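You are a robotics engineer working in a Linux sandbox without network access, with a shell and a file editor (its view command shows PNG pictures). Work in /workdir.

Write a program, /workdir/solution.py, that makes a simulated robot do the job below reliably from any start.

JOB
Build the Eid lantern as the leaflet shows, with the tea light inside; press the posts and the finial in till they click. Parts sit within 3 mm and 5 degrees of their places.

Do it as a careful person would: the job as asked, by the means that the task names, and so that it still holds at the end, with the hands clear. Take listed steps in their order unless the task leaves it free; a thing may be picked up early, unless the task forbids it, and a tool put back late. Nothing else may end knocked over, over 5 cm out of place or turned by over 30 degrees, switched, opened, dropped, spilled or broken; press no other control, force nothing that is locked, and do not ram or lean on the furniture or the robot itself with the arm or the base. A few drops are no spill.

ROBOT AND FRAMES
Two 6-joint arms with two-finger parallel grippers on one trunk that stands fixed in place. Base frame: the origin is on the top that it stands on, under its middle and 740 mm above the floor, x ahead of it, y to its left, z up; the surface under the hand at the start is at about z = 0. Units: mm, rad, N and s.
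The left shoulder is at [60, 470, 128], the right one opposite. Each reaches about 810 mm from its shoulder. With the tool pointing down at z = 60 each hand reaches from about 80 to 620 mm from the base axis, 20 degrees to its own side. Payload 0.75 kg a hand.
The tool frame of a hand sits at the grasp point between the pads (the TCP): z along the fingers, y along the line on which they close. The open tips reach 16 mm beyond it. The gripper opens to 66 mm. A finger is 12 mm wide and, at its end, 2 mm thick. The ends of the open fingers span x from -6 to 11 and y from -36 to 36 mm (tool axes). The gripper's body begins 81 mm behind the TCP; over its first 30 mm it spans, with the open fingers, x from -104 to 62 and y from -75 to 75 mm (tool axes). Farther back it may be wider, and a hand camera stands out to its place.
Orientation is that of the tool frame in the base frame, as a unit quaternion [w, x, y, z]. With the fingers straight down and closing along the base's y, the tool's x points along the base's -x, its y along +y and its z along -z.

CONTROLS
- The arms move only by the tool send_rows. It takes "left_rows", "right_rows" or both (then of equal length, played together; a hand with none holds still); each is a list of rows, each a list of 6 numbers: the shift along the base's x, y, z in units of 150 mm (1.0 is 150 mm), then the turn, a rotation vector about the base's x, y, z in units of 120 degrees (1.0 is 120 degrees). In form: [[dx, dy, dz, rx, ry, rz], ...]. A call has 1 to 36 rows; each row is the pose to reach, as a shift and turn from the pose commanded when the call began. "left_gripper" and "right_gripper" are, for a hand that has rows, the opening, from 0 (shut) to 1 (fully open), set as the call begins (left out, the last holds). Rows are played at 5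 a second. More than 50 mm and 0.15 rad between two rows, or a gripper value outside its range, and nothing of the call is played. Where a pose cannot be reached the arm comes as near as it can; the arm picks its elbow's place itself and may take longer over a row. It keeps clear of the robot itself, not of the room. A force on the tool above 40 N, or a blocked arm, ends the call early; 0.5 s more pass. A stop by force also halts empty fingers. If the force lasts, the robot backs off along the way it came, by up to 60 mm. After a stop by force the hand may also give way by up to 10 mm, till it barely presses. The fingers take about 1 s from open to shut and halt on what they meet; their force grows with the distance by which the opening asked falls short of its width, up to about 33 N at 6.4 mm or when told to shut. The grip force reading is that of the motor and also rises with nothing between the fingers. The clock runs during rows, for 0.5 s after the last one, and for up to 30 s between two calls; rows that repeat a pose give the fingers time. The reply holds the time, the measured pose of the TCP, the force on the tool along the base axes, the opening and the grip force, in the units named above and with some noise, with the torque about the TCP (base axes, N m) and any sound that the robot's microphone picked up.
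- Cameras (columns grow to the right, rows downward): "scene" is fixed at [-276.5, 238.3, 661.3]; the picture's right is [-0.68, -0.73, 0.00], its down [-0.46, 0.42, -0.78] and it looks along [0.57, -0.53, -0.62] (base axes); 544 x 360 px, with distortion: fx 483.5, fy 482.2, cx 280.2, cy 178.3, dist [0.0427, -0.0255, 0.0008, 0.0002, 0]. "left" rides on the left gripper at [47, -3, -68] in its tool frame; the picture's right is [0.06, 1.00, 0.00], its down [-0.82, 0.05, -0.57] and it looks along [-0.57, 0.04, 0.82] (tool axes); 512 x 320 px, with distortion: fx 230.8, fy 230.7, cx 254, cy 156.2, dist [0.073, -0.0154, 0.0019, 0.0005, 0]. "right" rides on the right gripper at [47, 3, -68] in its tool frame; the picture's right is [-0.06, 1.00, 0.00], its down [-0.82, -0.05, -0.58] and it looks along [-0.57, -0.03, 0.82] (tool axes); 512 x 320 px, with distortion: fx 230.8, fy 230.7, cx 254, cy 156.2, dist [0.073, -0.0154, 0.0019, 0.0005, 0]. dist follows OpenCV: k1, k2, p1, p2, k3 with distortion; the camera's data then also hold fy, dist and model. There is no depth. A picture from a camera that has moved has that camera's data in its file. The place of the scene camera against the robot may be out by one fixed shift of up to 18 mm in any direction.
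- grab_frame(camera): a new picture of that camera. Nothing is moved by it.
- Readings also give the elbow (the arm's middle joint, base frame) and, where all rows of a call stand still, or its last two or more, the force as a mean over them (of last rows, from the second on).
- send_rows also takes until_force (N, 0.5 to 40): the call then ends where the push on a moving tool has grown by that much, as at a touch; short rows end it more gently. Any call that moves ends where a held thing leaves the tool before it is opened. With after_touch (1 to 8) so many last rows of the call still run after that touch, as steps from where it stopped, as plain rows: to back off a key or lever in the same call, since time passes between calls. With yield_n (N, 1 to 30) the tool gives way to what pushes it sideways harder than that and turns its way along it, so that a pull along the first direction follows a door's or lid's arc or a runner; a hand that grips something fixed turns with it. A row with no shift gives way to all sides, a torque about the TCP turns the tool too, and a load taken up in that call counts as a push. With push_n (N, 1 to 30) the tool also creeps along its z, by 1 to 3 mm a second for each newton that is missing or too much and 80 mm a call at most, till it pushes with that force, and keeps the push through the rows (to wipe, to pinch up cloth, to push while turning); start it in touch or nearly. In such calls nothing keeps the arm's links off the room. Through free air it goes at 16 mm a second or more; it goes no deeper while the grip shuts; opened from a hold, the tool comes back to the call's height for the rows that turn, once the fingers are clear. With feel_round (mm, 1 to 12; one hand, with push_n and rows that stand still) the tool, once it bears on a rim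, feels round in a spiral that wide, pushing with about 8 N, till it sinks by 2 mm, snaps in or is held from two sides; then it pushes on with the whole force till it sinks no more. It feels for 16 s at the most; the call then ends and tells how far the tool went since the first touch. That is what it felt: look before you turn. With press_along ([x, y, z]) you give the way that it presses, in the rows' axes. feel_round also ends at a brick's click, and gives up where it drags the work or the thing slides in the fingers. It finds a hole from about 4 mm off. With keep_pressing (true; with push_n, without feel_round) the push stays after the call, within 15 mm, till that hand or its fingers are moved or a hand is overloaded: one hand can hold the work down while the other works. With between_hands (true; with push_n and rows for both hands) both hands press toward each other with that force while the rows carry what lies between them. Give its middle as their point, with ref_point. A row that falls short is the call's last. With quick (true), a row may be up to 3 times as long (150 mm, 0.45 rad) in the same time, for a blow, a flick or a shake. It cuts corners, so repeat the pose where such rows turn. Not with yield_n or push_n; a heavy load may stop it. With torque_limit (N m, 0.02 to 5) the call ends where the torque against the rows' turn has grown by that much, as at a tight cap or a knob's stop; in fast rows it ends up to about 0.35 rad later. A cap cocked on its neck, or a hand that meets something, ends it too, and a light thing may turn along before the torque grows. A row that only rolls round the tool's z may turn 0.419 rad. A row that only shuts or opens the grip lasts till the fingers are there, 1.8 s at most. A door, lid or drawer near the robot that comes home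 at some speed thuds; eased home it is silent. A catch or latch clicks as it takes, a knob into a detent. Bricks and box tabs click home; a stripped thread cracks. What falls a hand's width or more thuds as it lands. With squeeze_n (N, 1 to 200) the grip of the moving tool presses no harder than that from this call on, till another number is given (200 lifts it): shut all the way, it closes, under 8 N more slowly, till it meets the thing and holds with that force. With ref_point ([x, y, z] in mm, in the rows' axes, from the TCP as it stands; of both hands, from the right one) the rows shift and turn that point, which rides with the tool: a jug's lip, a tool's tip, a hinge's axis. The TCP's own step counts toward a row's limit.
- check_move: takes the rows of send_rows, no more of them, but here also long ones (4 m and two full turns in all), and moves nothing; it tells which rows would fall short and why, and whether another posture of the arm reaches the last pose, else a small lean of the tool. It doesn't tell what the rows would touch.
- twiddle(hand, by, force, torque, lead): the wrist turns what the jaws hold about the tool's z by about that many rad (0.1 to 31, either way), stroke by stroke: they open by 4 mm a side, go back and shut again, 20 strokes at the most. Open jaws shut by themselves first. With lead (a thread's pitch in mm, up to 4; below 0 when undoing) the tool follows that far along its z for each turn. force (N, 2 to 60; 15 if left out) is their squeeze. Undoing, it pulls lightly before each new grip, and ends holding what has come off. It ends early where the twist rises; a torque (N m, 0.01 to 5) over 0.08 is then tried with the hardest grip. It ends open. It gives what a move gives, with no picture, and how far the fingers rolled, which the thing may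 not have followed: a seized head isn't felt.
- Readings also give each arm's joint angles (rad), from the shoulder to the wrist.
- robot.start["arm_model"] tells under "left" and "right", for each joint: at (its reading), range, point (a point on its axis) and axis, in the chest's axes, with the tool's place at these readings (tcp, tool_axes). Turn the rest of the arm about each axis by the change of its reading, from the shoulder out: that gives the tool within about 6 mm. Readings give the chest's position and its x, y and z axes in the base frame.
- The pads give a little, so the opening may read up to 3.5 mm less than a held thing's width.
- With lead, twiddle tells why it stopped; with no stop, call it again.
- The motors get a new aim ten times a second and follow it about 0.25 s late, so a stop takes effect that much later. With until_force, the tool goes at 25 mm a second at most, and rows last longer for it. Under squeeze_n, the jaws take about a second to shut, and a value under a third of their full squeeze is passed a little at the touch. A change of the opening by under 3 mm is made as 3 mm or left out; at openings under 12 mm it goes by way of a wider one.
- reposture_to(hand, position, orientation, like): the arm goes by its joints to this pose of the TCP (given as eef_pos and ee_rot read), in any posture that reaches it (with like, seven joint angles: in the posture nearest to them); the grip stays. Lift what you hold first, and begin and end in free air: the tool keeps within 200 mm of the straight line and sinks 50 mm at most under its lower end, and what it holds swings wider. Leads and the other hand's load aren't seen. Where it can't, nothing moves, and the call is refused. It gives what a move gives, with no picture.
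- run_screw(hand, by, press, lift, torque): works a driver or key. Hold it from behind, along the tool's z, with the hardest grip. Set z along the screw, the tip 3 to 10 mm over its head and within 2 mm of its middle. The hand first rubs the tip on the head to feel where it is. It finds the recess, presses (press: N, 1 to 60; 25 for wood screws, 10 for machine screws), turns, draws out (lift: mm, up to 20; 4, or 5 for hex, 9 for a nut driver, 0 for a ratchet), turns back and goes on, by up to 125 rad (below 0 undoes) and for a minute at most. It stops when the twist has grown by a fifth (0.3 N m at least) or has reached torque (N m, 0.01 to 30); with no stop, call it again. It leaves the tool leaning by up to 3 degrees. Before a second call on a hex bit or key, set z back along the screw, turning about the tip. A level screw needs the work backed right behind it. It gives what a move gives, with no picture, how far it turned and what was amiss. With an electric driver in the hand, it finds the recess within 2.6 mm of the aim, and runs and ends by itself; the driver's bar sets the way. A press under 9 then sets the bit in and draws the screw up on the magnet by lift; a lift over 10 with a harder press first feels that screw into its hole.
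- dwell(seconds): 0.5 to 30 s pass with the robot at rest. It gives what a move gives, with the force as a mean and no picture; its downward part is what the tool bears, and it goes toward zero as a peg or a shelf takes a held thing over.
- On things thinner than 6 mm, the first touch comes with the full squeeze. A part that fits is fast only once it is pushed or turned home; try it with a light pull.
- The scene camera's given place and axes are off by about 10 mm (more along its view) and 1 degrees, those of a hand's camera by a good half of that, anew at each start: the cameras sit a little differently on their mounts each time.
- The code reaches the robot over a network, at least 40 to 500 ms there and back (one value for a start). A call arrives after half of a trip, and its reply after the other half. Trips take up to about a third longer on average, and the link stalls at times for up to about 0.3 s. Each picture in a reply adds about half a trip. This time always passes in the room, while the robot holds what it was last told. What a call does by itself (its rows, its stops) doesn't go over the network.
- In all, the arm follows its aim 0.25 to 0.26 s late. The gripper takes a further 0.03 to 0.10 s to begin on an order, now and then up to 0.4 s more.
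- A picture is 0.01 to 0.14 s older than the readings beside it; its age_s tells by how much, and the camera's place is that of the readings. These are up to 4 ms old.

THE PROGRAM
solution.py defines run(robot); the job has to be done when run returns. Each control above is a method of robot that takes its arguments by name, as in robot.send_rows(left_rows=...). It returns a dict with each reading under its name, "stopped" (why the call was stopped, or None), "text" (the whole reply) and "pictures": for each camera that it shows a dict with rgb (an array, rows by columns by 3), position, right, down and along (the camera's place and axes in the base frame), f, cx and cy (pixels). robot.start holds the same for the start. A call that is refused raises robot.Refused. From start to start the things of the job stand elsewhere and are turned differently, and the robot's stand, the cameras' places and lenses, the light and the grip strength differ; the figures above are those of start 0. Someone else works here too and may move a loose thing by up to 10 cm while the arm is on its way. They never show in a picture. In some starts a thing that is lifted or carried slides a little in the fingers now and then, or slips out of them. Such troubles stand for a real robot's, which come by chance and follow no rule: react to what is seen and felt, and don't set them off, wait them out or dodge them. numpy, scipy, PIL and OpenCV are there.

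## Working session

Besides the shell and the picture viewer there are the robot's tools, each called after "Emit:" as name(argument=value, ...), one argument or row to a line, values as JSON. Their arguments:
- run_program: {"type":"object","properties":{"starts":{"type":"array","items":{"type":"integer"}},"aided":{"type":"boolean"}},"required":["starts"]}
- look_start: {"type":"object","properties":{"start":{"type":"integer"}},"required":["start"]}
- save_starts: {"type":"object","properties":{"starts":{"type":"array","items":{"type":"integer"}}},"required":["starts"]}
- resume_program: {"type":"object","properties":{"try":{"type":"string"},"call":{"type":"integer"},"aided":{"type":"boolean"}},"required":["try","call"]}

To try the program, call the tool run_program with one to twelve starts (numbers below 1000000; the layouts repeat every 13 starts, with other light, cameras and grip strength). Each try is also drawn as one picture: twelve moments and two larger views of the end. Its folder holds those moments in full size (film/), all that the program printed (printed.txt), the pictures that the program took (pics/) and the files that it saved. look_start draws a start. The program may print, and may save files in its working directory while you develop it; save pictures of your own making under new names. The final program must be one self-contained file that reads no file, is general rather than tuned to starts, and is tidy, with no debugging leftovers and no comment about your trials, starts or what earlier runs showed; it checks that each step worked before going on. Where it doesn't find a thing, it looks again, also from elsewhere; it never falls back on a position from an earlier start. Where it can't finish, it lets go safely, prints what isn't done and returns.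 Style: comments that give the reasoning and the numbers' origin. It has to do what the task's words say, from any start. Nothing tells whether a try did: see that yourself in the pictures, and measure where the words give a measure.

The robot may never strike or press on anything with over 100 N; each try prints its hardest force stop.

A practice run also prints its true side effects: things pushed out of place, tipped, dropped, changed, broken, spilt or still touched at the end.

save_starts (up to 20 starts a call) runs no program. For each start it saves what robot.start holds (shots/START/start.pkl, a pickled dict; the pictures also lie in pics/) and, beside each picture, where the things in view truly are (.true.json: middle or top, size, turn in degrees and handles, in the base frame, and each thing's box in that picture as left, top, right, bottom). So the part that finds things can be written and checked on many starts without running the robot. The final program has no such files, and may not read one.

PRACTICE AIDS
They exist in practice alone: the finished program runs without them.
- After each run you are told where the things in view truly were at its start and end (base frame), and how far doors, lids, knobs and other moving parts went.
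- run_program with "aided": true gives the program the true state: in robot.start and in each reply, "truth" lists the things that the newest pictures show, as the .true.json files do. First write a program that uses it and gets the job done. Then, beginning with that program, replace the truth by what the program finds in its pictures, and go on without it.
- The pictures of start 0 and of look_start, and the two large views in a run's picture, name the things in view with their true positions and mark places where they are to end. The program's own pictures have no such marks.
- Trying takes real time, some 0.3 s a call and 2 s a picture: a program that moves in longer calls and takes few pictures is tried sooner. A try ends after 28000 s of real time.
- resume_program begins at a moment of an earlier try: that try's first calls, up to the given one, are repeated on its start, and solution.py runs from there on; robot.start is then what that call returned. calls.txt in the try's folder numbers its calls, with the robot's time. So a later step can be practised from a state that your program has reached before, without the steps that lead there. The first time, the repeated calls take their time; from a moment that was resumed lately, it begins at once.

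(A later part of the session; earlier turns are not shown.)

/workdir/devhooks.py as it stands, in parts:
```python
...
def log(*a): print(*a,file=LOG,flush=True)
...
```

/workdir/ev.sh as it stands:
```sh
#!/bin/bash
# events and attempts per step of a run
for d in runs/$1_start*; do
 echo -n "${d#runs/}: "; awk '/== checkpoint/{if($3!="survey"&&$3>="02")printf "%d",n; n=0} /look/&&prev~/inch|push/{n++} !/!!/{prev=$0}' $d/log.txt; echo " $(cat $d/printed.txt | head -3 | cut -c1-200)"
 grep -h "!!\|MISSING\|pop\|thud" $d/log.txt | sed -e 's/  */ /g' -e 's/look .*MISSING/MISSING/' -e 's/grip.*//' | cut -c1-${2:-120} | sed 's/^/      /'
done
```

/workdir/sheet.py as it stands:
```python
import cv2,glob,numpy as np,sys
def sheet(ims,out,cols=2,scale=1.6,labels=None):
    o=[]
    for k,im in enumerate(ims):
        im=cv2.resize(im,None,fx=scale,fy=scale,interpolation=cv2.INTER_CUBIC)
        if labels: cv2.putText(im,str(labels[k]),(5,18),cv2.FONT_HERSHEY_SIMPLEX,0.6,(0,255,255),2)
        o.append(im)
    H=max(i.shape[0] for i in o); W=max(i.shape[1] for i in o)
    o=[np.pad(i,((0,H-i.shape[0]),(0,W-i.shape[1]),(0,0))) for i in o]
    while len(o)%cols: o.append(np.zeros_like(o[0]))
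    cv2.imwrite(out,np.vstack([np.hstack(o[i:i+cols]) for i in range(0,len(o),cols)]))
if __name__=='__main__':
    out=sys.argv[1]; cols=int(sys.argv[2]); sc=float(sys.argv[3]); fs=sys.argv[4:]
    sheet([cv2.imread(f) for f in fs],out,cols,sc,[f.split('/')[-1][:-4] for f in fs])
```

Emit:
run_program(
  starts=[106,107,108,109,110,111,112,113],
  aided=true,
)

```text
start 106: the program ran to its end; ended at 511 s after 373 calls; force stops 0; side effects: none; picture: runs/057_start106/film.png
truly, at the start (base frame, mm): lantern base middle [330.0, -213.0, 11.0], turned 171.0 degrees; green lantern panel middle [420.0, 38.0, 57.0], turned -67.0 degrees; purple lantern panel middle [389.0, 25.0, 57.0], turned -67.0 degrees; purple lantern panel middle [326.0, -2.0, 57.0], turned -67.0 degrees; green lantern panel middle [357.0, 11.0, 57.0], turned -67.0 degrees; battery tea light middle [229.0, -354.0, 26.0], turned -151.0 degrees; lantern roof middle [423.0, -448.0, 39.0], turned 1.0 degrees; lantern post middle [218.0, -18.0, 65.0], turned -67.0 degrees; lantern post middle [240.0, -69.0, 65.0], turned -67.0 degrees; lantern post middle [269.0, 4.0, 65.0], turned -67.0 degrees; lantern post middle [290.0, -48.0, 65.0], turned -67.0 degrees; crescent finial middle [151.0, -272.0, 9.0], turned 148.0 degrees; lantern parts board middle [321.0, -439.0, 10.0], turned -98.0 degrees; lantern leaflet middle [619.0, -220.0, 133.0], turned -90.0 degrees; green t-shirt middle [304.0, 208.0, 23.0], its own corners (two of the hem, then the upper outer ends) [[215.0, 188.0, 2.0], [285.0, 129.0, 15.0], [359.0, 120.0, 11.0], [269.0, 309.0, 1.0]], the middle of its top edge [411.0, 175.0, 14.0], 24% lying open
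truly, at the end (base frame, mm): lantern base middle [319.0, -227.0, 11.0], turned 173.0 degrees; purple lantern panel middle [325.0, -186.0, 67.0], turned 173.0 degrees; green lantern panel middle [278.0, -221.0, 67.0], turned -97.0 degrees; lantern roof middle [318.0, -227.0, 142.0], turned 83.0 degrees; lantern post middle [272.0, -264.0, 62.0], turned -7.0 degrees; lantern post middle [282.0, -180.0, 62.0], turned -8.0 degrees; lantern post middle [366.0, -191.0, 62.0], turned -7.0 degrees; crescent finial middle [175.0, -261.0, 9.0], turned 180.0 degrees; green t-shirt middle [304.0, 208.0, 23.0], its own corners (two of the hem, then the upper outer ends) [[215.0, 188.0, 2.0], [285.0, 129.0, 15.0], [359.0, 120.0, 11.0], [269.0, 309.0, 1.0]], the middle of its top edge [411.0, 175.0, 14.0], 24% lying open; lantern parts rack middle [313.0, -8.0, 11.0], turned -67.0 degrees; lantern parts board middle [321.0, -439.0, 10.0], turned -98.0 degrees
The lantern is built.

start 107: the program ran to its end; ended at 563 s after 384 calls; force stops 0; side effects: none; picture: runs/057_start107/film.png
truly, at the start (base frame, mm): lantern base middle [425.0, -204.0, 11.0], turned 83.0 degrees; green lantern panel middle [356.0, 36.0, 57.0], turned -66.0 degrees; purple lantern panel middle [325.0, 22.0, 57.0], turned -66.0 degrees; purple lantern panel middle [263.0, -6.0, 57.0], turned -66.0 degrees; green lantern panel middle [294.0, 8.0, 57.0], turned -66.0 degrees; battery tea light middle [200.0, -519.0, 18.0], turned -153.0 degrees; lantern roof middle [191.0, -316.0, 37.0], turned -117.0 degrees; lantern post middle [155.0, -24.0, 65.0], turned -66.0 degrees; lantern post middle [178.0, -75.0, 65.0], turned -66.0 degrees; lantern post middle [205.0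, -1.0, 65.0], turned -66.0 degrees; lantern post middle [228.0, -52.0, 65.0], turned -66.0 degrees; crescent finial middle [311.0, -223.0, 9.0], turned -28.0 degrees; lantern parts board middle [289.0, -397.0, 10.0], turned -93.0 degrees; green t-shirt middle [304.0, 208.0, 23.0], its own corners (two of the hem, then the upper outer ends) [[215.0, 188.0, 2.0], [285.0, 129.0, 15.0], [359.0, 120.0, 11.0], [269.0, 309.0, 1.0]], the middle of its top edge [411.0, 175.0, 14.0], 24% lying open; lantern leaflet middle [619.0, -220.0, 133.0], turned -90.0 degrees
truly, at the end (base frame, mm): lantern base middle [421.0, -205.0, 11.0], turned 84.0 degrees; green lantern panel middle [426.0, -163.0, 67.0], turned 174.0 degrees; purple lantern panel middle [462.0, -209.0, 67.0], turned -96.0 degrees; purple lantern panel middle [378.0, -200.0, 67.0], turned -96.0 degrees; green lantern panel middle [417.0, -247.0, 67.0], turned 174.0 degrees; lantern roof middle [239.0, -279.0, 31.0], turned 66.0 degrees; lantern post middle [374.0, -242.0, 62.0], turned 174.0 degrees; lantern post middle [383.0, -159.0, 62.0], turned -97.0 degrees; lantern post middle [458.0, -251.0, 62.0], turned 174.0 degrees; lantern post middle [467.0, -168.0, 62.0], turned -96.0 degrees; crescent finial middle [284.0, -207.0, 9.0], turned 139.0 degrees; green t-shirt middle [304.0, 208.0, 23.0], its own corners (two of the hem, then the upper outer ends) [[215.0, 188.0, 2.0], [285.0, 129.0, 15.0], [359.0, 120.0, 11.0], [269.0, 309.0, 1.0]], the middle of its top edge [411.0, 175.0, 14.0], 24% lying open; lantern parts board middle [289.0, -397.0, 10.0], turned -93.0 degrees
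Stopped: the roof is nowhere to be seen. Not in place: roof.

start 108: the program ran to its end; ended at 346 s after 181 calls; force stops 0; side effects: none; picture: runs/057_start108/film.png
truly, at the start (base frame, mm): lantern base middle [281.0, -191.0, 11.0], turned 177.0 degrees; green lantern panel middle [462.0, -46.0, 57.0], turned -96.0 degrees; purple lantern panel middle [428.0, -43.0, 57.0], turned -96.0 degrees; purple lantern panel middle [360.0, -36.0, 57.0], turned -96.0 degrees; green lantern panel middle [394.0, -40.0, 57.0], turned -96.0 degrees; battery tea light middle [349.0, -537.0, 18.0], turned -109.0 degrees; lantern roof middle [376.0, -325.0, 39.0], turned -88.0 degrees; lantern post middle [258.0, 2.0, 65.0], turned -96.0 degrees; lantern post middle [252.0, -54.0, 65.0], turned -96.0 degrees; lantern post middle [312.0, -4.0, 65.0], turned -96.0 degrees; lantern post middle [307.0, -59.0, 65.0], turned -96.0 degrees; crescent finial middle [203.0, -482.0, 9.0], turned 40.0 degrees; lantern parts board middle [325.0, -405.0, 10.0], turned -90.0 degrees; lantern leaflet middle [612.0, -211.0, 133.0], turned -92.0 degrees; green t-shirt middle [304.0, 208.0, 23.0], its own corners (two of the hem, then the upper outer ends) [[215.0, 188.0, 2.0], [285.0, 129.0, 15.0], [359.0, 120.0, 11.0], [269.0, 309.0, 1.0]], the middle of its top edge [411.0, 175.0, 14.0], 24% lying open; lantern parts rack middle [349.0, -35.0, 11.0], turned -96.0 degrees
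truly, at the end (base frame, mm): lantern base middle [279.0, -195.0, 11.0], turned 177.0 degrees; green lantern panel middle [461.0, -46.0, 57.0], turned -96.0 degrees; purple lantern panel middle [427.0, -43.0, 57.0], turned -96.0 degrees; purple lantern panel middle [360.0, -36.0, 57.0], turned -96.0 degrees; green lantern panel middle [394.0, -40.0, 57.0], turned -96.0 degrees; battery tea light middle [362.0, -596.0, 18.0], turned -85.0 degrees; lantern roof middle [374.0, -324.0, 38.0], turned -88.0 degrees; lantern post middle [235.0, -235.0, 62.0], turned -93.0 degrees; lantern post middle [239.0, -151.0, 62.0], turned -93.0 degrees; lantern post middle [319.0, -239.0, 62.0], turned -92.0 degrees; lantern post middle [323.0, -155.0, 62.0], turned -93.0 degrees; crescent finial middle [274.0, -572.0, 9.0], turned 91.0 degrees; lantern parts board middle [324.0, -406.0, 10.0], turned -90.0 degrees; green t-shirt middle [304.0, 208.0, 23.0], its own corners (two of the hem, then the upper outer ends) [[215.0, 188.0, 2.0], [285.0, 129.0, 15.0], [359.0, 120.0, 11.0], [269.0, 309.0, 1.0]], the middle of its top edge [411.0, 175.0, 14.0], 24% lying open
Stopped: there is no free way to [ 332. -615.   53.]. Not in place: tea light, purple panel, green panel, purple panel, green panel, roof.

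start 109: the program ran to its end; ended at 1838 s after 850 calls; force stops 0; side effects: none; picture: runs/057_start109/film.png
truly, at the start (base frame, mm): lantern base middle [274.0, -146.0, 11.0], turned 178.0 degrees; green lantern panel middle [318.0, 32.0, 57.0], turned -89.0 degrees; purple lantern panel middle [284.0, 31.0, 57.0], turned -89.0 degrees; purple lantern panel middle [216.0, 31.0, 57.0], turned -89.0 degrees; green lantern panel middle [250.0, 31.0, 57.0], turned -89.0 degrees; battery tea light middle [409.0, -84.0, 18.0], turned -82.0 degrees; lantern roof middle [350.0, -438.0, 37.0], turned -121.0 degrees; lantern post middle [110.0, 57.0, 65.0], turned -89.0 degrees; lantern post middle [111.0, 1.0, 65.0], turned -89.0 degrees; lantern post middle [165.0, 58.0, 65.0], turned -89.0 degrees; lantern post middle [166.0, 2.0, 65.0], turned -89.0 degrees; crescent finial middle [93.0, -329.0, 9.0], turned 139.0 degrees; lantern parts board middle [272.0, -367.0, 10.0], turned -68.0 degrees; green t-shirt middle [254.0, 258.0, 23.0], its own corners (two of the hem, then the upper outer ends) [[165.0, 238.0, 2.0], [235.0, 179.0, 15.0], [309.0, 170.0, 11.0], [219.0, 359.0, 1.0]], the middle of its top edge [361.0, 225.0, 14.0], 24% lying open; lantern leaflet middle [560.0, -200.0, 133.0], turned -92.0 degrees
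truly, at the end (base frame, mm): lantern base middle [270.0, -150.0, 11.0], turned 178.0 degrees; green lantern panel middle [317.0, 31.0, 56.0], turned -89.0 degrees; purple lantern panel middle [283.0, 31.0, 57.0], turned -89.0 degrees; purple lantern panel middle [215.0, 30.0, 57.0], turned -89.0 degrees; green lantern panel middle [249.0, 30.0, 57.0], turned -89.0 degrees; battery tea light middle [255.0, -195.0, 36.0], turned -10.0 degrees; lantern roof middle [350.0, -438.0, 37.0], turned -121.0 degrees; lantern post middle [226.0, -191.0, 62.0], turned 87.0 degrees; lantern post middle [229.0, -107.0, 62.0], turned -93.0 degrees; lantern post middle [310.0, -194.0, 62.0], turned -92.0 degrees; lantern post middle [313.0, -110.0, 62.0], turned -92.0 degrees; crescent finial middle [93.0, -329.0, 9.0], turned 139.0 degrees; green t-shirt middle [254.0, 258.0, 23.0], its own corners (two of the hem, then the upper outer ends) [[165.0, 238.0, 2.0], [235.0, 179.0, 15.0], [309.0, 170.0, 11.0], [219.0, 359.0, 1.0]], the middle of its top edge [361.0, 225.0, 14.0], 24% lying open; lantern parts board middle [272.0, -367.0, 10.0], turned -68.0 degrees
Stopped: there is no free way to [461.  16.  56.]. Not in place: tea light, purple panel, green panel, purple panel, green panel, roof.

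start 110: the program ran to its end; ended at 710 s after 431 calls; force stops 0; side effects: none; picture: runs/057_start110/film.png
truly, at the start (base frame, mm): lantern base middle [338.0, -187.0, 11.0], turned -96.0 degrees; green lantern panel middle [402.0, 19.0, 57.0], turned -95.0 degrees; purple lantern panel middle [368.0, 22.0, 57.0], turned -95.0 degrees; purple lantern panel middle [300.0, 28.0, 57.0], turned -95.0 degrees; green lantern panel middle [334.0, 25.0, 57.0], turned -95.0 degrees; battery tea light middle [145.0, -158.0, 18.0], turned 165.0 degrees; lantern roof middle [319.0, -487.0, 37.0], turned -119.0 degrees; lantern post middle [198.0, 65.0, 65.0], turned -95.0 degrees; lantern post middle [193.0, 10.0, 65.0], turned -95.0 degrees; lantern post middle [252.0, 60.0, 65.0], turned -95.0 degrees; lantern post middle [247.0, 5.0, 65.0], turned -95.0 degrees; crescent finial middle [353.0, -372.0, 17.0], turned -174.0 degrees; lantern parts rack middle [290.0, 29.0, 11.0], turned -95.0 degrees; lantern parts board middle [280.0, -383.0, 10.0], turned -113.0 degrees; green t-shirt middle [304.0, 258.0, 23.0], its own corners (two of the hem, then the upper outer ends) [[215.0, 238.0, 2.0], [285.0, 179.0, 15.0], [359.0, 170.0, 11.0], [269.0, 359.0, 1.0]], the middle of its top edge [411.0, 225.0, 14.0], 24% lying open; lantern leaflet middle [587.0, -235.0, 133.0], turned -90.0 degrees
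truly, at the end (base frame, mm): lantern base middle [332.0, -191.0, 11.0], turned -96.0 degrees; green lantern panel middle [374.0, -195.0, 67.0], turned -96.0 degrees; purple lantern panel middle [329.0, -233.0, 67.0], turned 174.0 degrees; purple lantern panel middle [337.0, -150.0, 67.0], turned 174.0 degrees; green lantern panel middle [291.0, -187.0, 67.0], turned -96.0 degrees; lantern roof middle [333.0, -191.0, 142.0], turned -5.0 degrees; lantern post middle [287.0, -229.0, 62.0], turned -96.0 degrees; lantern post middle [295.0, -145.0, 62.0], turned -96.0 degrees; lantern post middle [370.0, -237.0, 62.0], turned 174.0 degrees; lantern post middle [378.0, -154.0, 62.0], turned -95.0 degrees; crescent finial middle [291.0, -340.0, 16.0], turned -95.0 degrees; green t-shirt middle [304.0, 258.0, 23.0], its own corners (two of the hem, then the upper outer ends) [[215.0, 238.0, 2.0], [285.0, 179.0, 15.0], [359.0, 170.0, 11.0], [269.0, 359.0, 1.0]], the middle of its top edge [411.0, 225.0, 14.0], 24% lying open; lantern parts board middle [281.0, -383.0, 10.0], turned -113.0 degrees; lantern parts rack middle [290.0, 28.0, 11.0], turned -95.0 degrees; lantern leaflet middle [587.0, -235.0, 133.0], turned -90.0 degrees
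The lantern is built.

start 111: the program ran to its end; ended at 653 s after 419 calls; force stops 0; side effects: none; picture: runs/057_start111/film.png
truly, at the start (base frame, mm): lantern base middle [372.0, -252.0, 11.0], turned 140.0 degrees; green lantern panel middle [381.0, -18.0, 57.0], turned -94.0 degrees; purple lantern panel middle [347.0, -16.0, 57.0], turned -94.0 degrees; purple lantern panel middle [279.0, -11.0, 57.0], turned -94.0 degrees; green lantern panel middle [313.0, -13.0, 57.0], turned -94.0 degrees; battery tea light middle [126.0, -339.0, 18.0], turned 2.0 degrees; lantern roof middle [384.0, -474.0, 39.0], turned 73.0 degrees; lantern post middle [175.0, 24.0, 65.0], turned -94.0 degrees; lantern post middle [172.0, -32.0, 65.0], turned -94.0 degrees; lantern post middle [230.0, 20.0, 65.0], turned -94.0 degrees; lantern post middle [226.0, -36.0, 65.0], turned -94.0 degrees; crescent finial middle [233.0, -281.0, 9.0], turned -175.0 degrees; lantern parts board middle [313.0, -444.0, 10.0], turned -92.0 degrees; lantern leaflet middle [584.0, -268.0, 133.0], turned -91.0 degrees; green t-shirt middle [304.0, 208.0, 23.0], its own corners (two of the hem, then the upper outer ends) [[215.0, 188.0, 2.0], [285.0, 129.0, 15.0], [359.0, 120.0, 11.0], [269.0, 309.0, 1.0]], the middle of its top edge [411.0, 175.0, 14.0], 24% lying open
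truly, at the end (base frame, mm): lantern base middle [369.0, -254.0, 11.0], turned 140.0 degrees; green lantern panel middle [402.0, -281.0, 67.0], turned -130.0 degrees; purple lantern panel middle [343.0, -286.0, 67.0], turned 140.0 degrees; purple lantern panel middle [397.0, -222.0, 67.0], turned 140.0 degrees; green lantern panel middle [336.0, -228.0, 67.0], turned -129.0 degrees; lantern roof middle [402.0, -424.0, 39.0], turned -79.0 degrees; lantern post middle [310.0, -260.0, 62.0], turned -130.0 degrees; lantern post middle [364.0, -195.0, 62.0], turned -130.0 degrees; lantern post middle [375.0, -313.0, 62.0], turned -129.0 degrees; lantern post middle [428.0, -249.0, 62.0], turned -130.0 degrees; crescent finial middle [222.0, -289.0, 9.0], turned -134.0 degrees; green t-shirt middle [304.0, 208.0, 23.0], its own corners (two of the hem, then the upper outer ends) [[215.0, 188.0, 2.0], [285.0, 129.0, 15.0], [359.0, 120.0, 11.0], [269.0, 309.0, 1.0]], the middle of its top edge [411.0, 175.0, 14.0], 24% lying open; lantern parts rack middle [268.0, -11.0, 11.0], turned -93.0 degrees
Stopped: the roof is nowhere to be seen. Not in place: roof.

start 112: the program ran to its end; ended at 1230 s after 779 calls; force stops 0; side effects: none; picture: runs/057_start112/film.png
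truly, at the start (base frame, mm): lantern base middle [281.0, -224.0, 11.0], turned -102.0 degrees; green lantern panel middle [381.0, -54.0, 57.0], turned -106.0 degrees; purple lantern panel middle [348.0, -45.0, 57.0], turned -106.0 degrees; purple lantern panel middle [283.0, -26.0, 57.0], turned -106.0 degrees; green lantern panel middle [316.0, -35.0, 57.0], turned -106.0 degrees; battery tea light middle [397.0, -202.0, 18.0], turned -54.0 degrees; lantern roof middle [386.0, -456.0, 37.0], turned 0.0 degrees; lantern post middle [190.0, 31.0, 65.0], turned -106.0 degrees; lantern post middle [174.0, -23.0, 65.0], turned -106.0 degrees; lantern post middle [242.0, 16.0, 65.0], turned -106.0 degrees; lantern post middle [226.0, -38.0, 65.0], turned -106.0 degrees; crescent finial middle [459.0, -275.0, 9.0], turned 101.0 degrees; lantern parts board middle [295.0, -395.0, 10.0], turned -96.0 degrees; green t-shirt middle [304.0, 208.0, 23.0], its own corners (two of the hem, then the upper outer ends) [[215.0, 188.0, 2.0], [285.0, 129.0, 15.0], [359.0, 120.0, 11.0], [269.0, 309.0, 1.0]], the middle of its top edge [411.0, 175.0, 14.0], 24% lying open; lantern leaflet middle [605.0, -221.0, 133.0], turned -90.0 degrees
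truly, at the end (base frame, mm): lantern base middle [286.0, -217.0, 11.0], turned -104.0 degrees; purple lantern panel middle [296.0, -177.0, 67.0], turned 166.0 degrees; green lantern panel middle [245.0, -207.0, 67.0], turned -104.0 degrees; lantern roof middle [286.0, -218.0, 142.0], turned 76.0 degrees; lantern post middle [235.0, -248.0, 62.0], turned -104.0 degrees; lantern post middle [255.0, -166.0, 62.0], turned -104.0 degrees; lantern post middle [336.0, -187.0, 62.0], turned -104.0 degrees; crescent finial middle [434.0, -283.0, 9.0], turned 6.0 degrees; green t-shirt middle [304.0, 208.0, 23.0], its own corners (two of the hem, then the upper outer ends) [[215.0, 188.0, 2.0], [285.0, 129.0, 15.0], [359.0, 120.0, 11.0], [269.0, 309.0, 1.0]], the middle of its top edge [411.0, 175.0, 14.0], 24% lying open; lantern parts rack middle [272.0, -24.0, 11.0], turned -107.0 degrees; lantern parts board middle [295.0, -395.0, 10.0], turned -96.0 degrees
The lantern is built.

start 113: the program ran to its end; ended at 317 s after 197 calls; force stops 0; side effects: none; picture: runs/057_start113/film.png
truly, at the start (base frame, mm): lantern base middle [367.0, -228.0, 11.0], turned 6.0 degrees; green lantern panel middle [350.0, -14.0, 57.0], turned -79.0 degrees; purple lantern panel middle [317.0, -20.0, 57.0], turned -79.0 degrees; purple lantern panel middle [250.0, -34.0, 57.0], turned -79.0 degrees; green lantern panel middle [283.0, -27.0, 57.0], turned -79.0 degrees; battery tea light middle [239.0, -374.0, 26.0], turned 86.0 degrees; lantern roof middle [387.0, -434.0, 39.0], turned 162.0 degrees; lantern post middle [141.0, -27.0, 65.0], turned -79.0 degrees; lantern post middle [152.0, -82.0, 65.0], turned -79.0 degrees; lantern post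 middle [195.0, -16.0, 65.0], turned -79.0 degrees; lantern post middle [206.0, -71.0, 65.0], turned -79.0 degrees; crescent finial middle [270.0, -523.0, 9.0], turned 141.0 degrees; green t-shirt middle [304.0, 208.0, 23.0], its own corners (two of the hem, then the upper outer ends) [[215.0, 188.0, 2.0], [285.0, 129.0, 15.0], [359.0, 120.0, 11.0], [269.0, 309.0, 1.0]], the middle of its top edge [411.0, 175.0, 14.0], 24% lying open; lantern parts board middle [280.0, -409.0, 10.0], turned -90.0 degrees; lantern parts rack middle [240.0, -36.0, 11.0], turned -79.0 degrees; lantern leaflet middle [619.0, -220.0, 133.0], turned -90.0 degrees
truly, at the end (base frame, mm): lantern base middle [364.0, -230.0, 11.0], turned 5.0 degrees; green lantern panel middle [350.0, -14.0, 57.0], turned -79.0 degrees; purple lantern panel middle [316.0, -21.0, 57.0], turned -79.0 degrees; purple lantern panel middle [250.0, -34.0, 57.0], turned -79.0 degrees; green lantern panel middle [283.0, -27.0, 57.0], turned -79.0 degrees; battery tea light middle [331.0, -241.0, 38.0], turned 90.0 degrees; lantern roof middle [387.0, -434.0, 38.0], turned 162.0 degrees; lantern post middle [326.0, -275.0, 62.0], turned -176.0 degrees; lantern post middle [319.0, -191.0, 62.0], turned -176.0 degrees; lantern post middle [409.0, -268.0, 62.0], turned -175.0 degrees; lantern post middle [403.0, -185.0, 62.0], turned -175.0 degrees; crescent finial middle [270.0, -523.0, 9.0], turned 141.0 degrees; green t-shirt middle [304.0, 208.0, 23.0], its own corners (two of the hem, then the upper outer ends) [[215.0, 188.0, 2.0], [285.0, 129.0, 15.0], [359.0, 120.0, 11.0], [269.0, 309.0, 1.0]], the middle of its top edge [411.0, 175.0, 14.0], 24% lying open; lantern parts rack middle [240.0, -36.0, 11.0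], turned -79.0 degrees; lantern parts board middle [280.0, -409.0, 10.0], turned -90.0 degrees
Stopped: the hand finds no way to take the tea light. Not in place: tea light, purple panel, green panel, purple panel, green panel, roof.
```

```bash
cd /workdir && ./ev.sh 057 170 | grep -v "SLIDE\|MISSING\|MOVED"
```

```text
057_start106: 1111111111 The lantern is built.
      152 222.9 
       !! DROP tea light 17 24 held [ -0.34 -15.6 137.84] [ 1.03 5.08 -7.59]
       !! true [([325.0, -234.0, 40.0], -82.0, 0)]
      339 463.5 
       !! DROP roof 8 18 held [ 128.14 -166.12 114.28] [-1.56 -2.53 23.15]
       !! true [([427.0, -405.0, 37.0], 16.0, 5)]
      342 !! SEARCH roof
       !! search ends roof (array([ 430., -410., 4.]), 5) true [([427.0, -405.0, 37.0], 16.0, 5)]
057_start107: 1111111110 Stopped: the roof is nowhere to be seen. Not in place: roof.
      148 219.0 
       !! DROP tea light 11 17 held [ -6.11 -161.13 106.13] [-0.64 1.26 -2.53]
       !! true [([396.0, -363.0, 26.0], -141.0, 0)]
      151 !! SEARCH tea light
       !! search ends tea light (array([ 411., -365., 11.]), 2) true [([396.0, -363.0, 26.0], -141.0, 0)]
       !! DROP roof 9 14 held [-90.58 -36.88 143.94] [-3.95 -3.7 27.13]
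       !! true [([239.0, -279.0, 31.0], 66.0, 130)]
      350 !! SEARCH roof
       !! search ends roof None true [([239.0, -279.0, 31.0], 66.0, 130)]
       log('%3d !! SEARCH'%s.robot.n,thing.name); r=old(s,thing,*a,**k); log(' found',thing.name,six(s.world.where(thing))*[1,1,1,57.3,57.3,57.3]); return r
057_start108: 11110 Stopped: there is no free way to [ 332. -615.   53.]. Not in place: tea light, purple panel, green panel, purple panel, green panel, roof.
      152 260.5 
       !! DROP tea light 14 28 held [ 96.69 -162.01 145.1 ] [-1.29 -2.98 39.46]
       !! true [([297.0, -664.0, 18.0], -32.0, 0)]
      155 !! SEARCH tea light
       !! search ends tea light (array([ 290., -668., 2.]), 0) true [([297.0, -664.0, 18.0], -32.0, 0)]
       !! Trouble there is no free way to [ 358. -600. 77.]
       !! SHOVE tea light [ 355. -600. 0.]
       !! Trouble there is no free way to [ 332. -615. 53.]
       !! SHOVE tea light [ 355. -600. 0.]
       !! Trouble there is no free way to [ 332. -615. 53.]
       !! SHOVE tea light [ 355. -600. 0.]
       !! Trouble there is no free way to [ 332. -615. 53.]
       !! SHOVE tea light [ 355. -600. 0.]
       !! Trouble there is no free way to [ 332. -615. 53.]
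       !! SHOVE tea light [ 355. -600. 0.]
       !! Trouble there is no free way to [ 332. -615. 53.]
       log(' !! SHOVE',part.name,part.pose[:3,3]); old(s,part); log(' shoved to',part.pose[:3,3])
057_start109: 11110 Stopped: there is no free way to [461.  16.  56.]. Not in place: tea light, purple panel, green panel, purple panel, green panel, roof.
      124 236.7 !! LOST post held [-41.36 -41.37 101.98] [0.17 0.05 0.06] o0.0 stopped in row 18 (right hand): the held thing left the tool; the commanded pose is now the measu
      136 !! SEARCH post
       !! search ends post (array([ 219., -169., 31.]), 90) true [([255.0, -140.0, 30.0], -39.0, 90), ([231.0, -105.0, 62.0], -93.0, 0), ([311.0, -192.0, 62.0], -92.0, 0), ([31
       !! Trouble there is no free spot for the post
      226 427.6 
       !! DROP tea light 14 21 held [ 5.63 -25.18 134.9 ] [ 2.57 -2.01 -7.59]
       !! true [([255.0, -195.0, 36.0], -10.0, 0)]
      237 !! SEARCH tea light
       !! search ends tea light (array([ 461., -205., 12.]), 0) true [([255.0, -195.0, 36.0], -10.0, 0)]
      251 !! SEARCH tea light
       !! search ends tea light (array([478., -9., 10.]), 0) true [([255.0, -195.0, 36.0], -10.0, 0)]
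      281 !! SEARCH tea light
       !! Trouble there is no free way to [414. 102. 250.]
       !! search ends tea light (array([476., -10., 10.]), 0) true [([255.0, -195.0, 36.0], -10.0, 0)]
      307 !! SEARCH tea light
       !! Trouble there is no free way to [412. 101. 250.]
       !! search ends tea light (array([475., -8., 8.]), 0) true [([255.0, -195.0, 36.0], -10.0, 0)]
      333 !! SEARCH tea light
       !! Trouble there is no free way to [411. 103. 250.]
       !! search ends tea light (array([474., -8., 8.]), 0) true [([255.0, -195.0, 36.0], -10.0, 0)]
       !! Trouble the tea light could not be 
       !! SHOVE tea light [474.26 -7.81 7.7 ]
      357 !! SEARCH tea light
       !! search ends tea light (array([471., -10., 10.]), 0) true [([255.0, -195.0, 36.0], -10.0, 0)]
      360 !! SEARCH tea light
       !! Trouble there is no free way to [535. 101. 250.]
       !! Trouble there is no free way to [407. 101. 250.]
       !! search ends tea light (array([472., -8., 8.]), 0) true [([255.0, -195.0, 36.0], -10.0, 0)]
      384 !! SEARCH tea light
       !! Trouble there is no free way to [537. 103. 250.]
       !! Trouble there is no free way to [408. 103. 250.]
       !! search ends tea light (array([471., -11., 10.]), 0) true [([255.0, -195.0, 36.0], -10.0, 0)]
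      408 !! SEARCH tea light
       !! Trouble there is no free way to [535. 100. 250.]
       !! Trouble there is no free way to [406. 100. 250.]
       !! search ends tea light (array([468., -13., 12.]), 0) true [([255.0, -195.0, 36.0], -10.0, 0)]
      434 !! SEARCH tea light
       !! Trouble there is no free way to [532. 97. 250.]
       !! Trouble there is no free way to [404. 97. 250.]
       !! search ends tea light (array([469., -12., 9.]), 0) true [([255.0, -195.0, 36.0], -10.0, 0)]
       !! Trouble the tea light could not be 
       !! SHOVE tea light [469.04 -11.74 9.1 ]
      456 !! SEARCH tea light
       !! search ends tea light (array([467., -15., 12.]), 0) true [([255.0, -195.0, 36.0], -10.0, 0)]
      459 !! SEARCH tea light
       !! Trouble there is no free way to [531. 96. 250.]
       !! Trouble there is no free way to [403. 96. 250.]
       !! search ends tea light (array([469., -10., 8.]), 0) true [([255.0, -195.0, 36.0], -10.0, 0)]
      485 !! SEARCH tea light
       !! Trouble there is no free way to [533. 101. 250.]
       !! Trouble there is no free way to [405. 101. 250.]
       !! search ends tea light (array([466., -16., 13.]), 0) true [([255.0, -195.0, 36.0], -10.0, 0)]
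      511 !! SEARCH tea light
       !! Trouble there is no free way to [530. 95. 250.]
       !! Trouble there is no free way to [402. 95. 250.]
       !! search ends tea light (array([466., -15., 11.]), 0) true [([255.0, -195.0, 36.0], -10.0, 0)]
      539 !! SEARCH tea light
       !! Trouble there is no free way to [530. 96. 250.]
       !! Trouble there is no free way to [402. 96. 250.]
       !! search ends tea light (array([466., -15., 11.]), 0) true [([255.0, -195.0, 36.0], -10.0, 0)]
       !! Trouble the tea light could not be 
       !! SHOVE tea light [465.64 -15.21 10.72]
      563 !! SEARCH tea light
       !! Trouble there is no free way to [530. 96. 250.]
       !! Trouble there is no free way to [402. 96. 250.]
       !! search ends tea light (array([465., -16., 11.]), 0) true [([255.0, -195.0, 36.0], -10.0, 0)]
      588 !! SEARCH tea light
       !! Trouble there is no free way to [529. 95. 250.]
       !! Trouble there is no free way to [401. 95. 250.]
       !! search ends tea light (array([465., -16., 11.]), 0) true [([255.0, -195.0, 36.0], -10.0, 0)]
      616 !! SEARCH tea light
       !! Trouble there is no free way to [529. 95. 250.]
       !! Trouble there is no free way to [401. 95. 250.]
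       !! search ends tea light (array([462., -19., 13.]), 0) true [([255.0, -195.0, 36.0], -10.0, 0)]
      644 !! SEARCH tea light
       !! Trouble there is no free way to [526. 92. 250.]
       !! Trouble there is no free way to [398. 92. 250.]
       !! search ends tea light (array([462., -19., 13.]), 0) true [([255.0, -195.0, 36.0], -10.0, 0)]
      672 !! SEARCH tea light
       !! Trouble there is no free way to [526. 92. 250.]
       !! Trouble there is no free way to [398. 92. 250.]
       !! search ends tea light (array([462., -19., 12.]), 0) true [([255.0, -195.0, 36.0], -10.0, 0)]
       !! Trouble the tea light could not be 
       !! SHOVE tea light [462.34 -18.86 11.87]
      709 !! SEARCH tea light
       !! Trouble there is no free way to [587. -25. 250.]
       !! Trouble there is no free way to [523. 86. 250.]
       !! Trouble there is no free way to [395. 86. 250.]
       !! search ends tea light (array([462., -20., 12.]), 0) true [([255.0, -195.0, 36.0], -10.0, 0)]
      737 !! SEARCH tea light
       !! Trouble there is no free way to [526. 91. 250.]
       !! Trouble there is no free way to [398. 91. 250.]
       !! search ends tea light (array([461., -22., 13.]), 0) true [([255.0, -195.0, 36.0], -10.0, 0)]
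      765 !! SEARCH tea light
       !! Trouble there is no free way to [525. 89. 250.]
       !! Trouble there is no free way to [397. 89. 250.]
       !! search ends tea light (array([462., -19., 10.]), 0) true [([255.0, -195.0, 36.0], -10.0, 0)]
      793 !! SEARCH tea light
       !! Trouble there is no free way to [526. 92. 250.]
       !! Trouble there is no free way to [398. 92. 250.]
       !! search ends tea light (array([ 239., -181., 19.]), 1) true [([255.0, -195.0, 36.0], -10.0, 0)]
      825 !! SEARCH tea light
       !! search ends tea light (array([465., -10., 4.]), 0) true [([255.0, -195.0, 36.0], -10.0, 0)]
       !! Trouble the tea light could not be 
       !! SHOVE tea light [465.11 -10.46 4.33]
       !! Trouble there is no free way to [461. 16. 56.]
       log(' !! SHOVE',part.name,part.pose[:3,3]); old(s,part); log(' shoved to',part.pose[:3,3])
057_start110: 0111111111 The lantern is built.
       14 !! SEARCH finial
       !! search ends finial (array([ 275., -402., 16.]), 86) true [([282.0, -396.0, 16.0], -69.0, 108)]
       17 !! SEARCH finial
       !! search ends finial (array([ 271., -406., 12.]), 93) true [([282.0, -396.0, 16.0], -69.0, 108)]
       57 116.7 !! LOST post held [43.84 39.24 51.88] [ 0.11 -0.23 0.17] o0.0 stopped in row 19 (right hand): the held thing left the tool; the commanded pose is now the measur
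      165 292.7 
       !! DROP tea light 9 18 held [-114.54 23.43 125.6 ] [ 3.61 -0.91 -4.58]
       !! true [([235.0, -153.0, 18.0], 176.0, 0)]
      168 !! SEARCH tea light
       !! search ends tea light (array([ 238., -153., -3.]), 1) true [([235.0, -153.0, 18.0], 176.0, 0)]
      380 627.3 
       !! DROP roof 12 22 held [ 48.05 -185.87 129.6 ] [ 4.86 -4.8 22.54]
       !! true [([365.0, -378.0, 45.0], -78.0, 8)]
      383 !! SEARCH roof
       !! search ends roof (array([ 364., -378., 13.]), 8) true [([365.0, -378.0, 45.0], -78.0, 8)]
      394 649.5 !! LOST roof held [ 44.9 -179.1 133.11] [ 3.73 7.89 18.27] o0.0 stopped in row 7 (right hand): the held thing left the tool; the commanded pose is now the measu
      397 !! SEARCH roof
       !! search ends roof (array([ 378., -371., 6.]), 6) true [([377.0, -368.0, 38.0], -83.0, 6)]
057_start111: 1111111110 Stopped: the roof is nowhere to be seen. Not in place: roof.
      174 270.7 
       !! DROP tea light 6 20 held [-190.02 -163.25 125.64] [-0.62 6.29 26.7 ]
       !! true [([108.0, -333.0, 18.0], 4.0, 0)]
      177 !! SEARCH tea light
       !! search ends tea light (array([ 108., -334., -0.]), 0) true [([108.0, -333.0, 18.0], 4.0, 0)]
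       !! DROP roof 13 17 held [ 74.61 -37.68 147.11] [ -3.67 6.23 -22.5 ]
       !! true [([402.0, -424.0, 39.0], -79.0, 130)]
      385 !! SEARCH roof
       !! search ends roof None true [([402.0, -424.0, 39.0], -79.0, 130)]
       log('%3d !! SEARCH'%s.robot.n,thing.name); r=old(s,thing,*a,**k); log(' found',thing.name,six(s.world.where(thing))*[1,1,1,57.3,57.3,57.3]); return r
057_start112: 1111211118 The lantern is built.
      169 276.3 
       !! DROP tea light 13 17 held [ -3.06 -1.03 120.35] [ 4.81 2.15 -0.29]
       !! true [([406.0, -301.0, 13.0], 57.0, 133)]
      180 !! SEARCH tea light
       !! search ends tea light (array([ 411., -309., 1.]), 0) true [([406.0, -301.0, 13.0], 57.0, 133)]
       !! Trouble the tea light does not go into its place
       !! Trouble the tea light does not go into its place
       !! Trouble the tea light does not go into its place
      304 483.4 !! LOST tea light held [11.07 -3.11 57.24] [-0.29 -0.54 -6.42] o0.0 stopped in row 12 (right hand): the held thing left the tool; the commanded pose is now the 
      315 !! SEARCH tea light
       !! search ends tea light (array([ 394., -286., 6.]), 0) true [([398.0, -285.0, 18.0], 67.0, 0)]
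       !! DROP roof 16 18 held [ 21.36 -12.08 154.39] [ 1.55 -2.14 -7.48]
       !! true [([311.0, -241.0, 146.0], 71.0, 5)]
      526 !! SEARCH base
       !! search ends base (array([ 312., -240., 0.]), 0) true [([287.0, -217.0, 11.0], -104.0, 0)]
       !! NOT seated roof [-0.95 -1.62 0.99 -0.27 3.1 1.22]
       !! NOT seated roof [-1.52 1.27 1.69 -0.15 3.01 -0.26]
       !! NOT seated roof [-0.76 0.15 0.83 -0.2 3.22 0.09]
       !! NOT seated roof [-1.25 0.54 -0.53 -0.1 3.09 -0.28]
       !! NOT seated roof [ 0.66 -1.24 -0.05 0.24 4.56 -0.22]
       !! NOT seated roof [ 0.75 -2.11 -0.07 0.1 3.97 2.11]
       !! NOT seated roof [-3.52 -0.06 -3.09 -0.3 -0.23 1.02]
057_start113: 11110 Stopped: the hand finds no way to take the tea light. Not in place: tea light, purple panel, green panel, purple panel, green panel, roof.
      128 201.2 
       !! DROP tea light 13 18 held [ -0.15 2.09 133.36] [ 3.31 -3.09 0.28]
       !! true [([331.0, -241.0, 38.0], 90.0, 8)]
      139 !! SEARCH tea light
       !! search ends tea light (array([ 524., -186., 11.]), 0) true [([331.0, -241.0, 38.0], 90.0, 8)]
       !! Trouble the hand finds no way to take the tea light
       !! SHOVE tea light [ 524.46 -185.99 11.16]
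      167 !! SEARCH tea light
       !! search ends tea light (array([ 523., -190., 12.]), 0) true [([331.0, -241.0, 38.0], 90.0, 8)]
       !! Trouble the hand finds no way to take the tea light
       !! SHOVE tea light [ 522.69 -190.09 12.1 ]
      168 !! SEARCH tea light
       !! search ends tea light (array([ 522., -185., 11.]), 0) true [([331.0, -241.0, 38.0], 90.0, 8)]
       !! Trouble the hand finds no way to take the tea light
       !! SHOVE tea light [ 522.28 -185.34 11.43]
      169 !! SEARCH tea light
       !! search ends tea light (array([ 521., -241., 13.]), 0) true [([331.0, -241.0, 38.0], 90.0, 8)]
       !! Trouble the hand finds no way to take the tea light
       !! SHOVE tea light [ 520.51 -240.75 12.79]
      170 !! SEARCH tea light
       !! search ends tea light (array([ 520., -186., 11.]), 0) true [([331.0, -241.0, 38.0], 90.0, 8)]
       !! Trouble the hand finds no way to take the tea light
       !! SHOVE tea light [ 519.84 -185.83 11.49]
      171 !! SEARCH tea light
       !! search ends tea light (array([517., -18., 10.]), 0) true [([331.0, -241.0, 38.0], 90.0, 8)]
      174 !! SEARCH tea light
       !! Trouble there is no free way to [581. 93. 250.]
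       !! Trouble there is no free way to [453. 93. 250.]
       !! search ends tea light (array([ 517., -185., 12.]), 0) true [([331.0, -241.0, 38.0], 90.0, 8)]
       !! Trouble the hand finds no way to take the tea light
```

```bash
cd /workdir && grep -n "look tea" runs/057_start109/log.txt | sed -n 1,14p | cut -c1-120; grep -n "look tea" runs/057_start113/log.txt | sed -n 1,12p | cut -c1-120; python3 - <<'EOF'
import cv2,glob
from sheet import sheet
import re
L=[l for l in open('/workdir/runs/057_start109/log.txt') if 'look tea' in l]
ns=[int(l.split()[0]) for l in L]
ns=[n for n in dict.fromkeys(ns) if 237<n<345]
print(ns)
fs=['/workdir/runs/057_start109/fit_%03d.jpg'%n for n in ns[:6]]
sheet([cv2.imread(f) for f in fs],'/tmp/a.png',3,0.6,ns[:6])
EOF
```

```text
10: 14   look tea li 0.90/121 s0.8   -> tool [401.8 -77.7  74.3]
12: 16   look tea li 0.77/164 s1.3   -> tool [401.6 -76.5  36.8]
19: 23   look tea li 0.88/187 s1.1  grip [ 0.76  0.04 -0.2   0.25  0.21  0.  ] -> held [  19.37 -184.86   35.11] [ -0.07
220:216   look tea li 0.98/115 s0.6   -> tool [ 282.3 -323.4   85.4]
222:218   look tea li 0.97/160 s1.5   -> tool [ 282.6 -322.2   45.8]
257:251   look tea li 0.28/126 s3.4 MISSING ['tea light', 'tea light']  -> tool [ 457.2 -204.4   91.1]
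258:251   look tea li 0.26/128 s2.3 MISSING ['tea light', 'tea light']  -> tool [ 457.2 -204.4   91.1]
277:281   look tea li 0.12/76 s2.3 MISSING ['tea light', 'tea light']  -> tool [473.3  -6.4  90.9]
278:281   look tea li 0.10/79 s1.8 MISSING ['tea light', 'tea light']  -> tool [473.3  -6.4  90.9]
296:307   look tea li 0.10/80 s1.9 MISSING ['tea light', 'tea light']  -> tool [470.  -11.3  88.7]
297:307   look tea li 0.10/81 s1.6 MISSING ['tea light', 'tea light']  -> tool [470.  -11.3  88.7]
315:333   look tea li 0.07/71 s1.6 MISSING ['tea light', 'tea light']  -> tool [470.3  -7.7  89.7]
316:333   look tea li 0.10/77 s1.5 MISSING ['tea light', 'tea light']  -> tool [470.3  -7.7  89.7]
340:360   look tea li 0.13/76 s1.6 MISSING ['tea light', 'tea light']  -> tool [465.4 -11.8  90.3]
122:118   look tea li 0.97/119 s0.7   -> tool [ 239.5 -364.4   87.3]
124:120   look tea li 0.97/149 s1.2   -> tool [ 239.  -365.2   45.7]
197:174   look tea li 0.16/124 s2.5 MISSING ['tea light', 'tea light']  -> tool [514.6 -18.   88.9]
198:174   look tea li 0.22/139 s3.1 MISSING ['tea light', 'tea light']  -> tool [514.6 -18.   88.9]
[251, 281, 307, 333]
```

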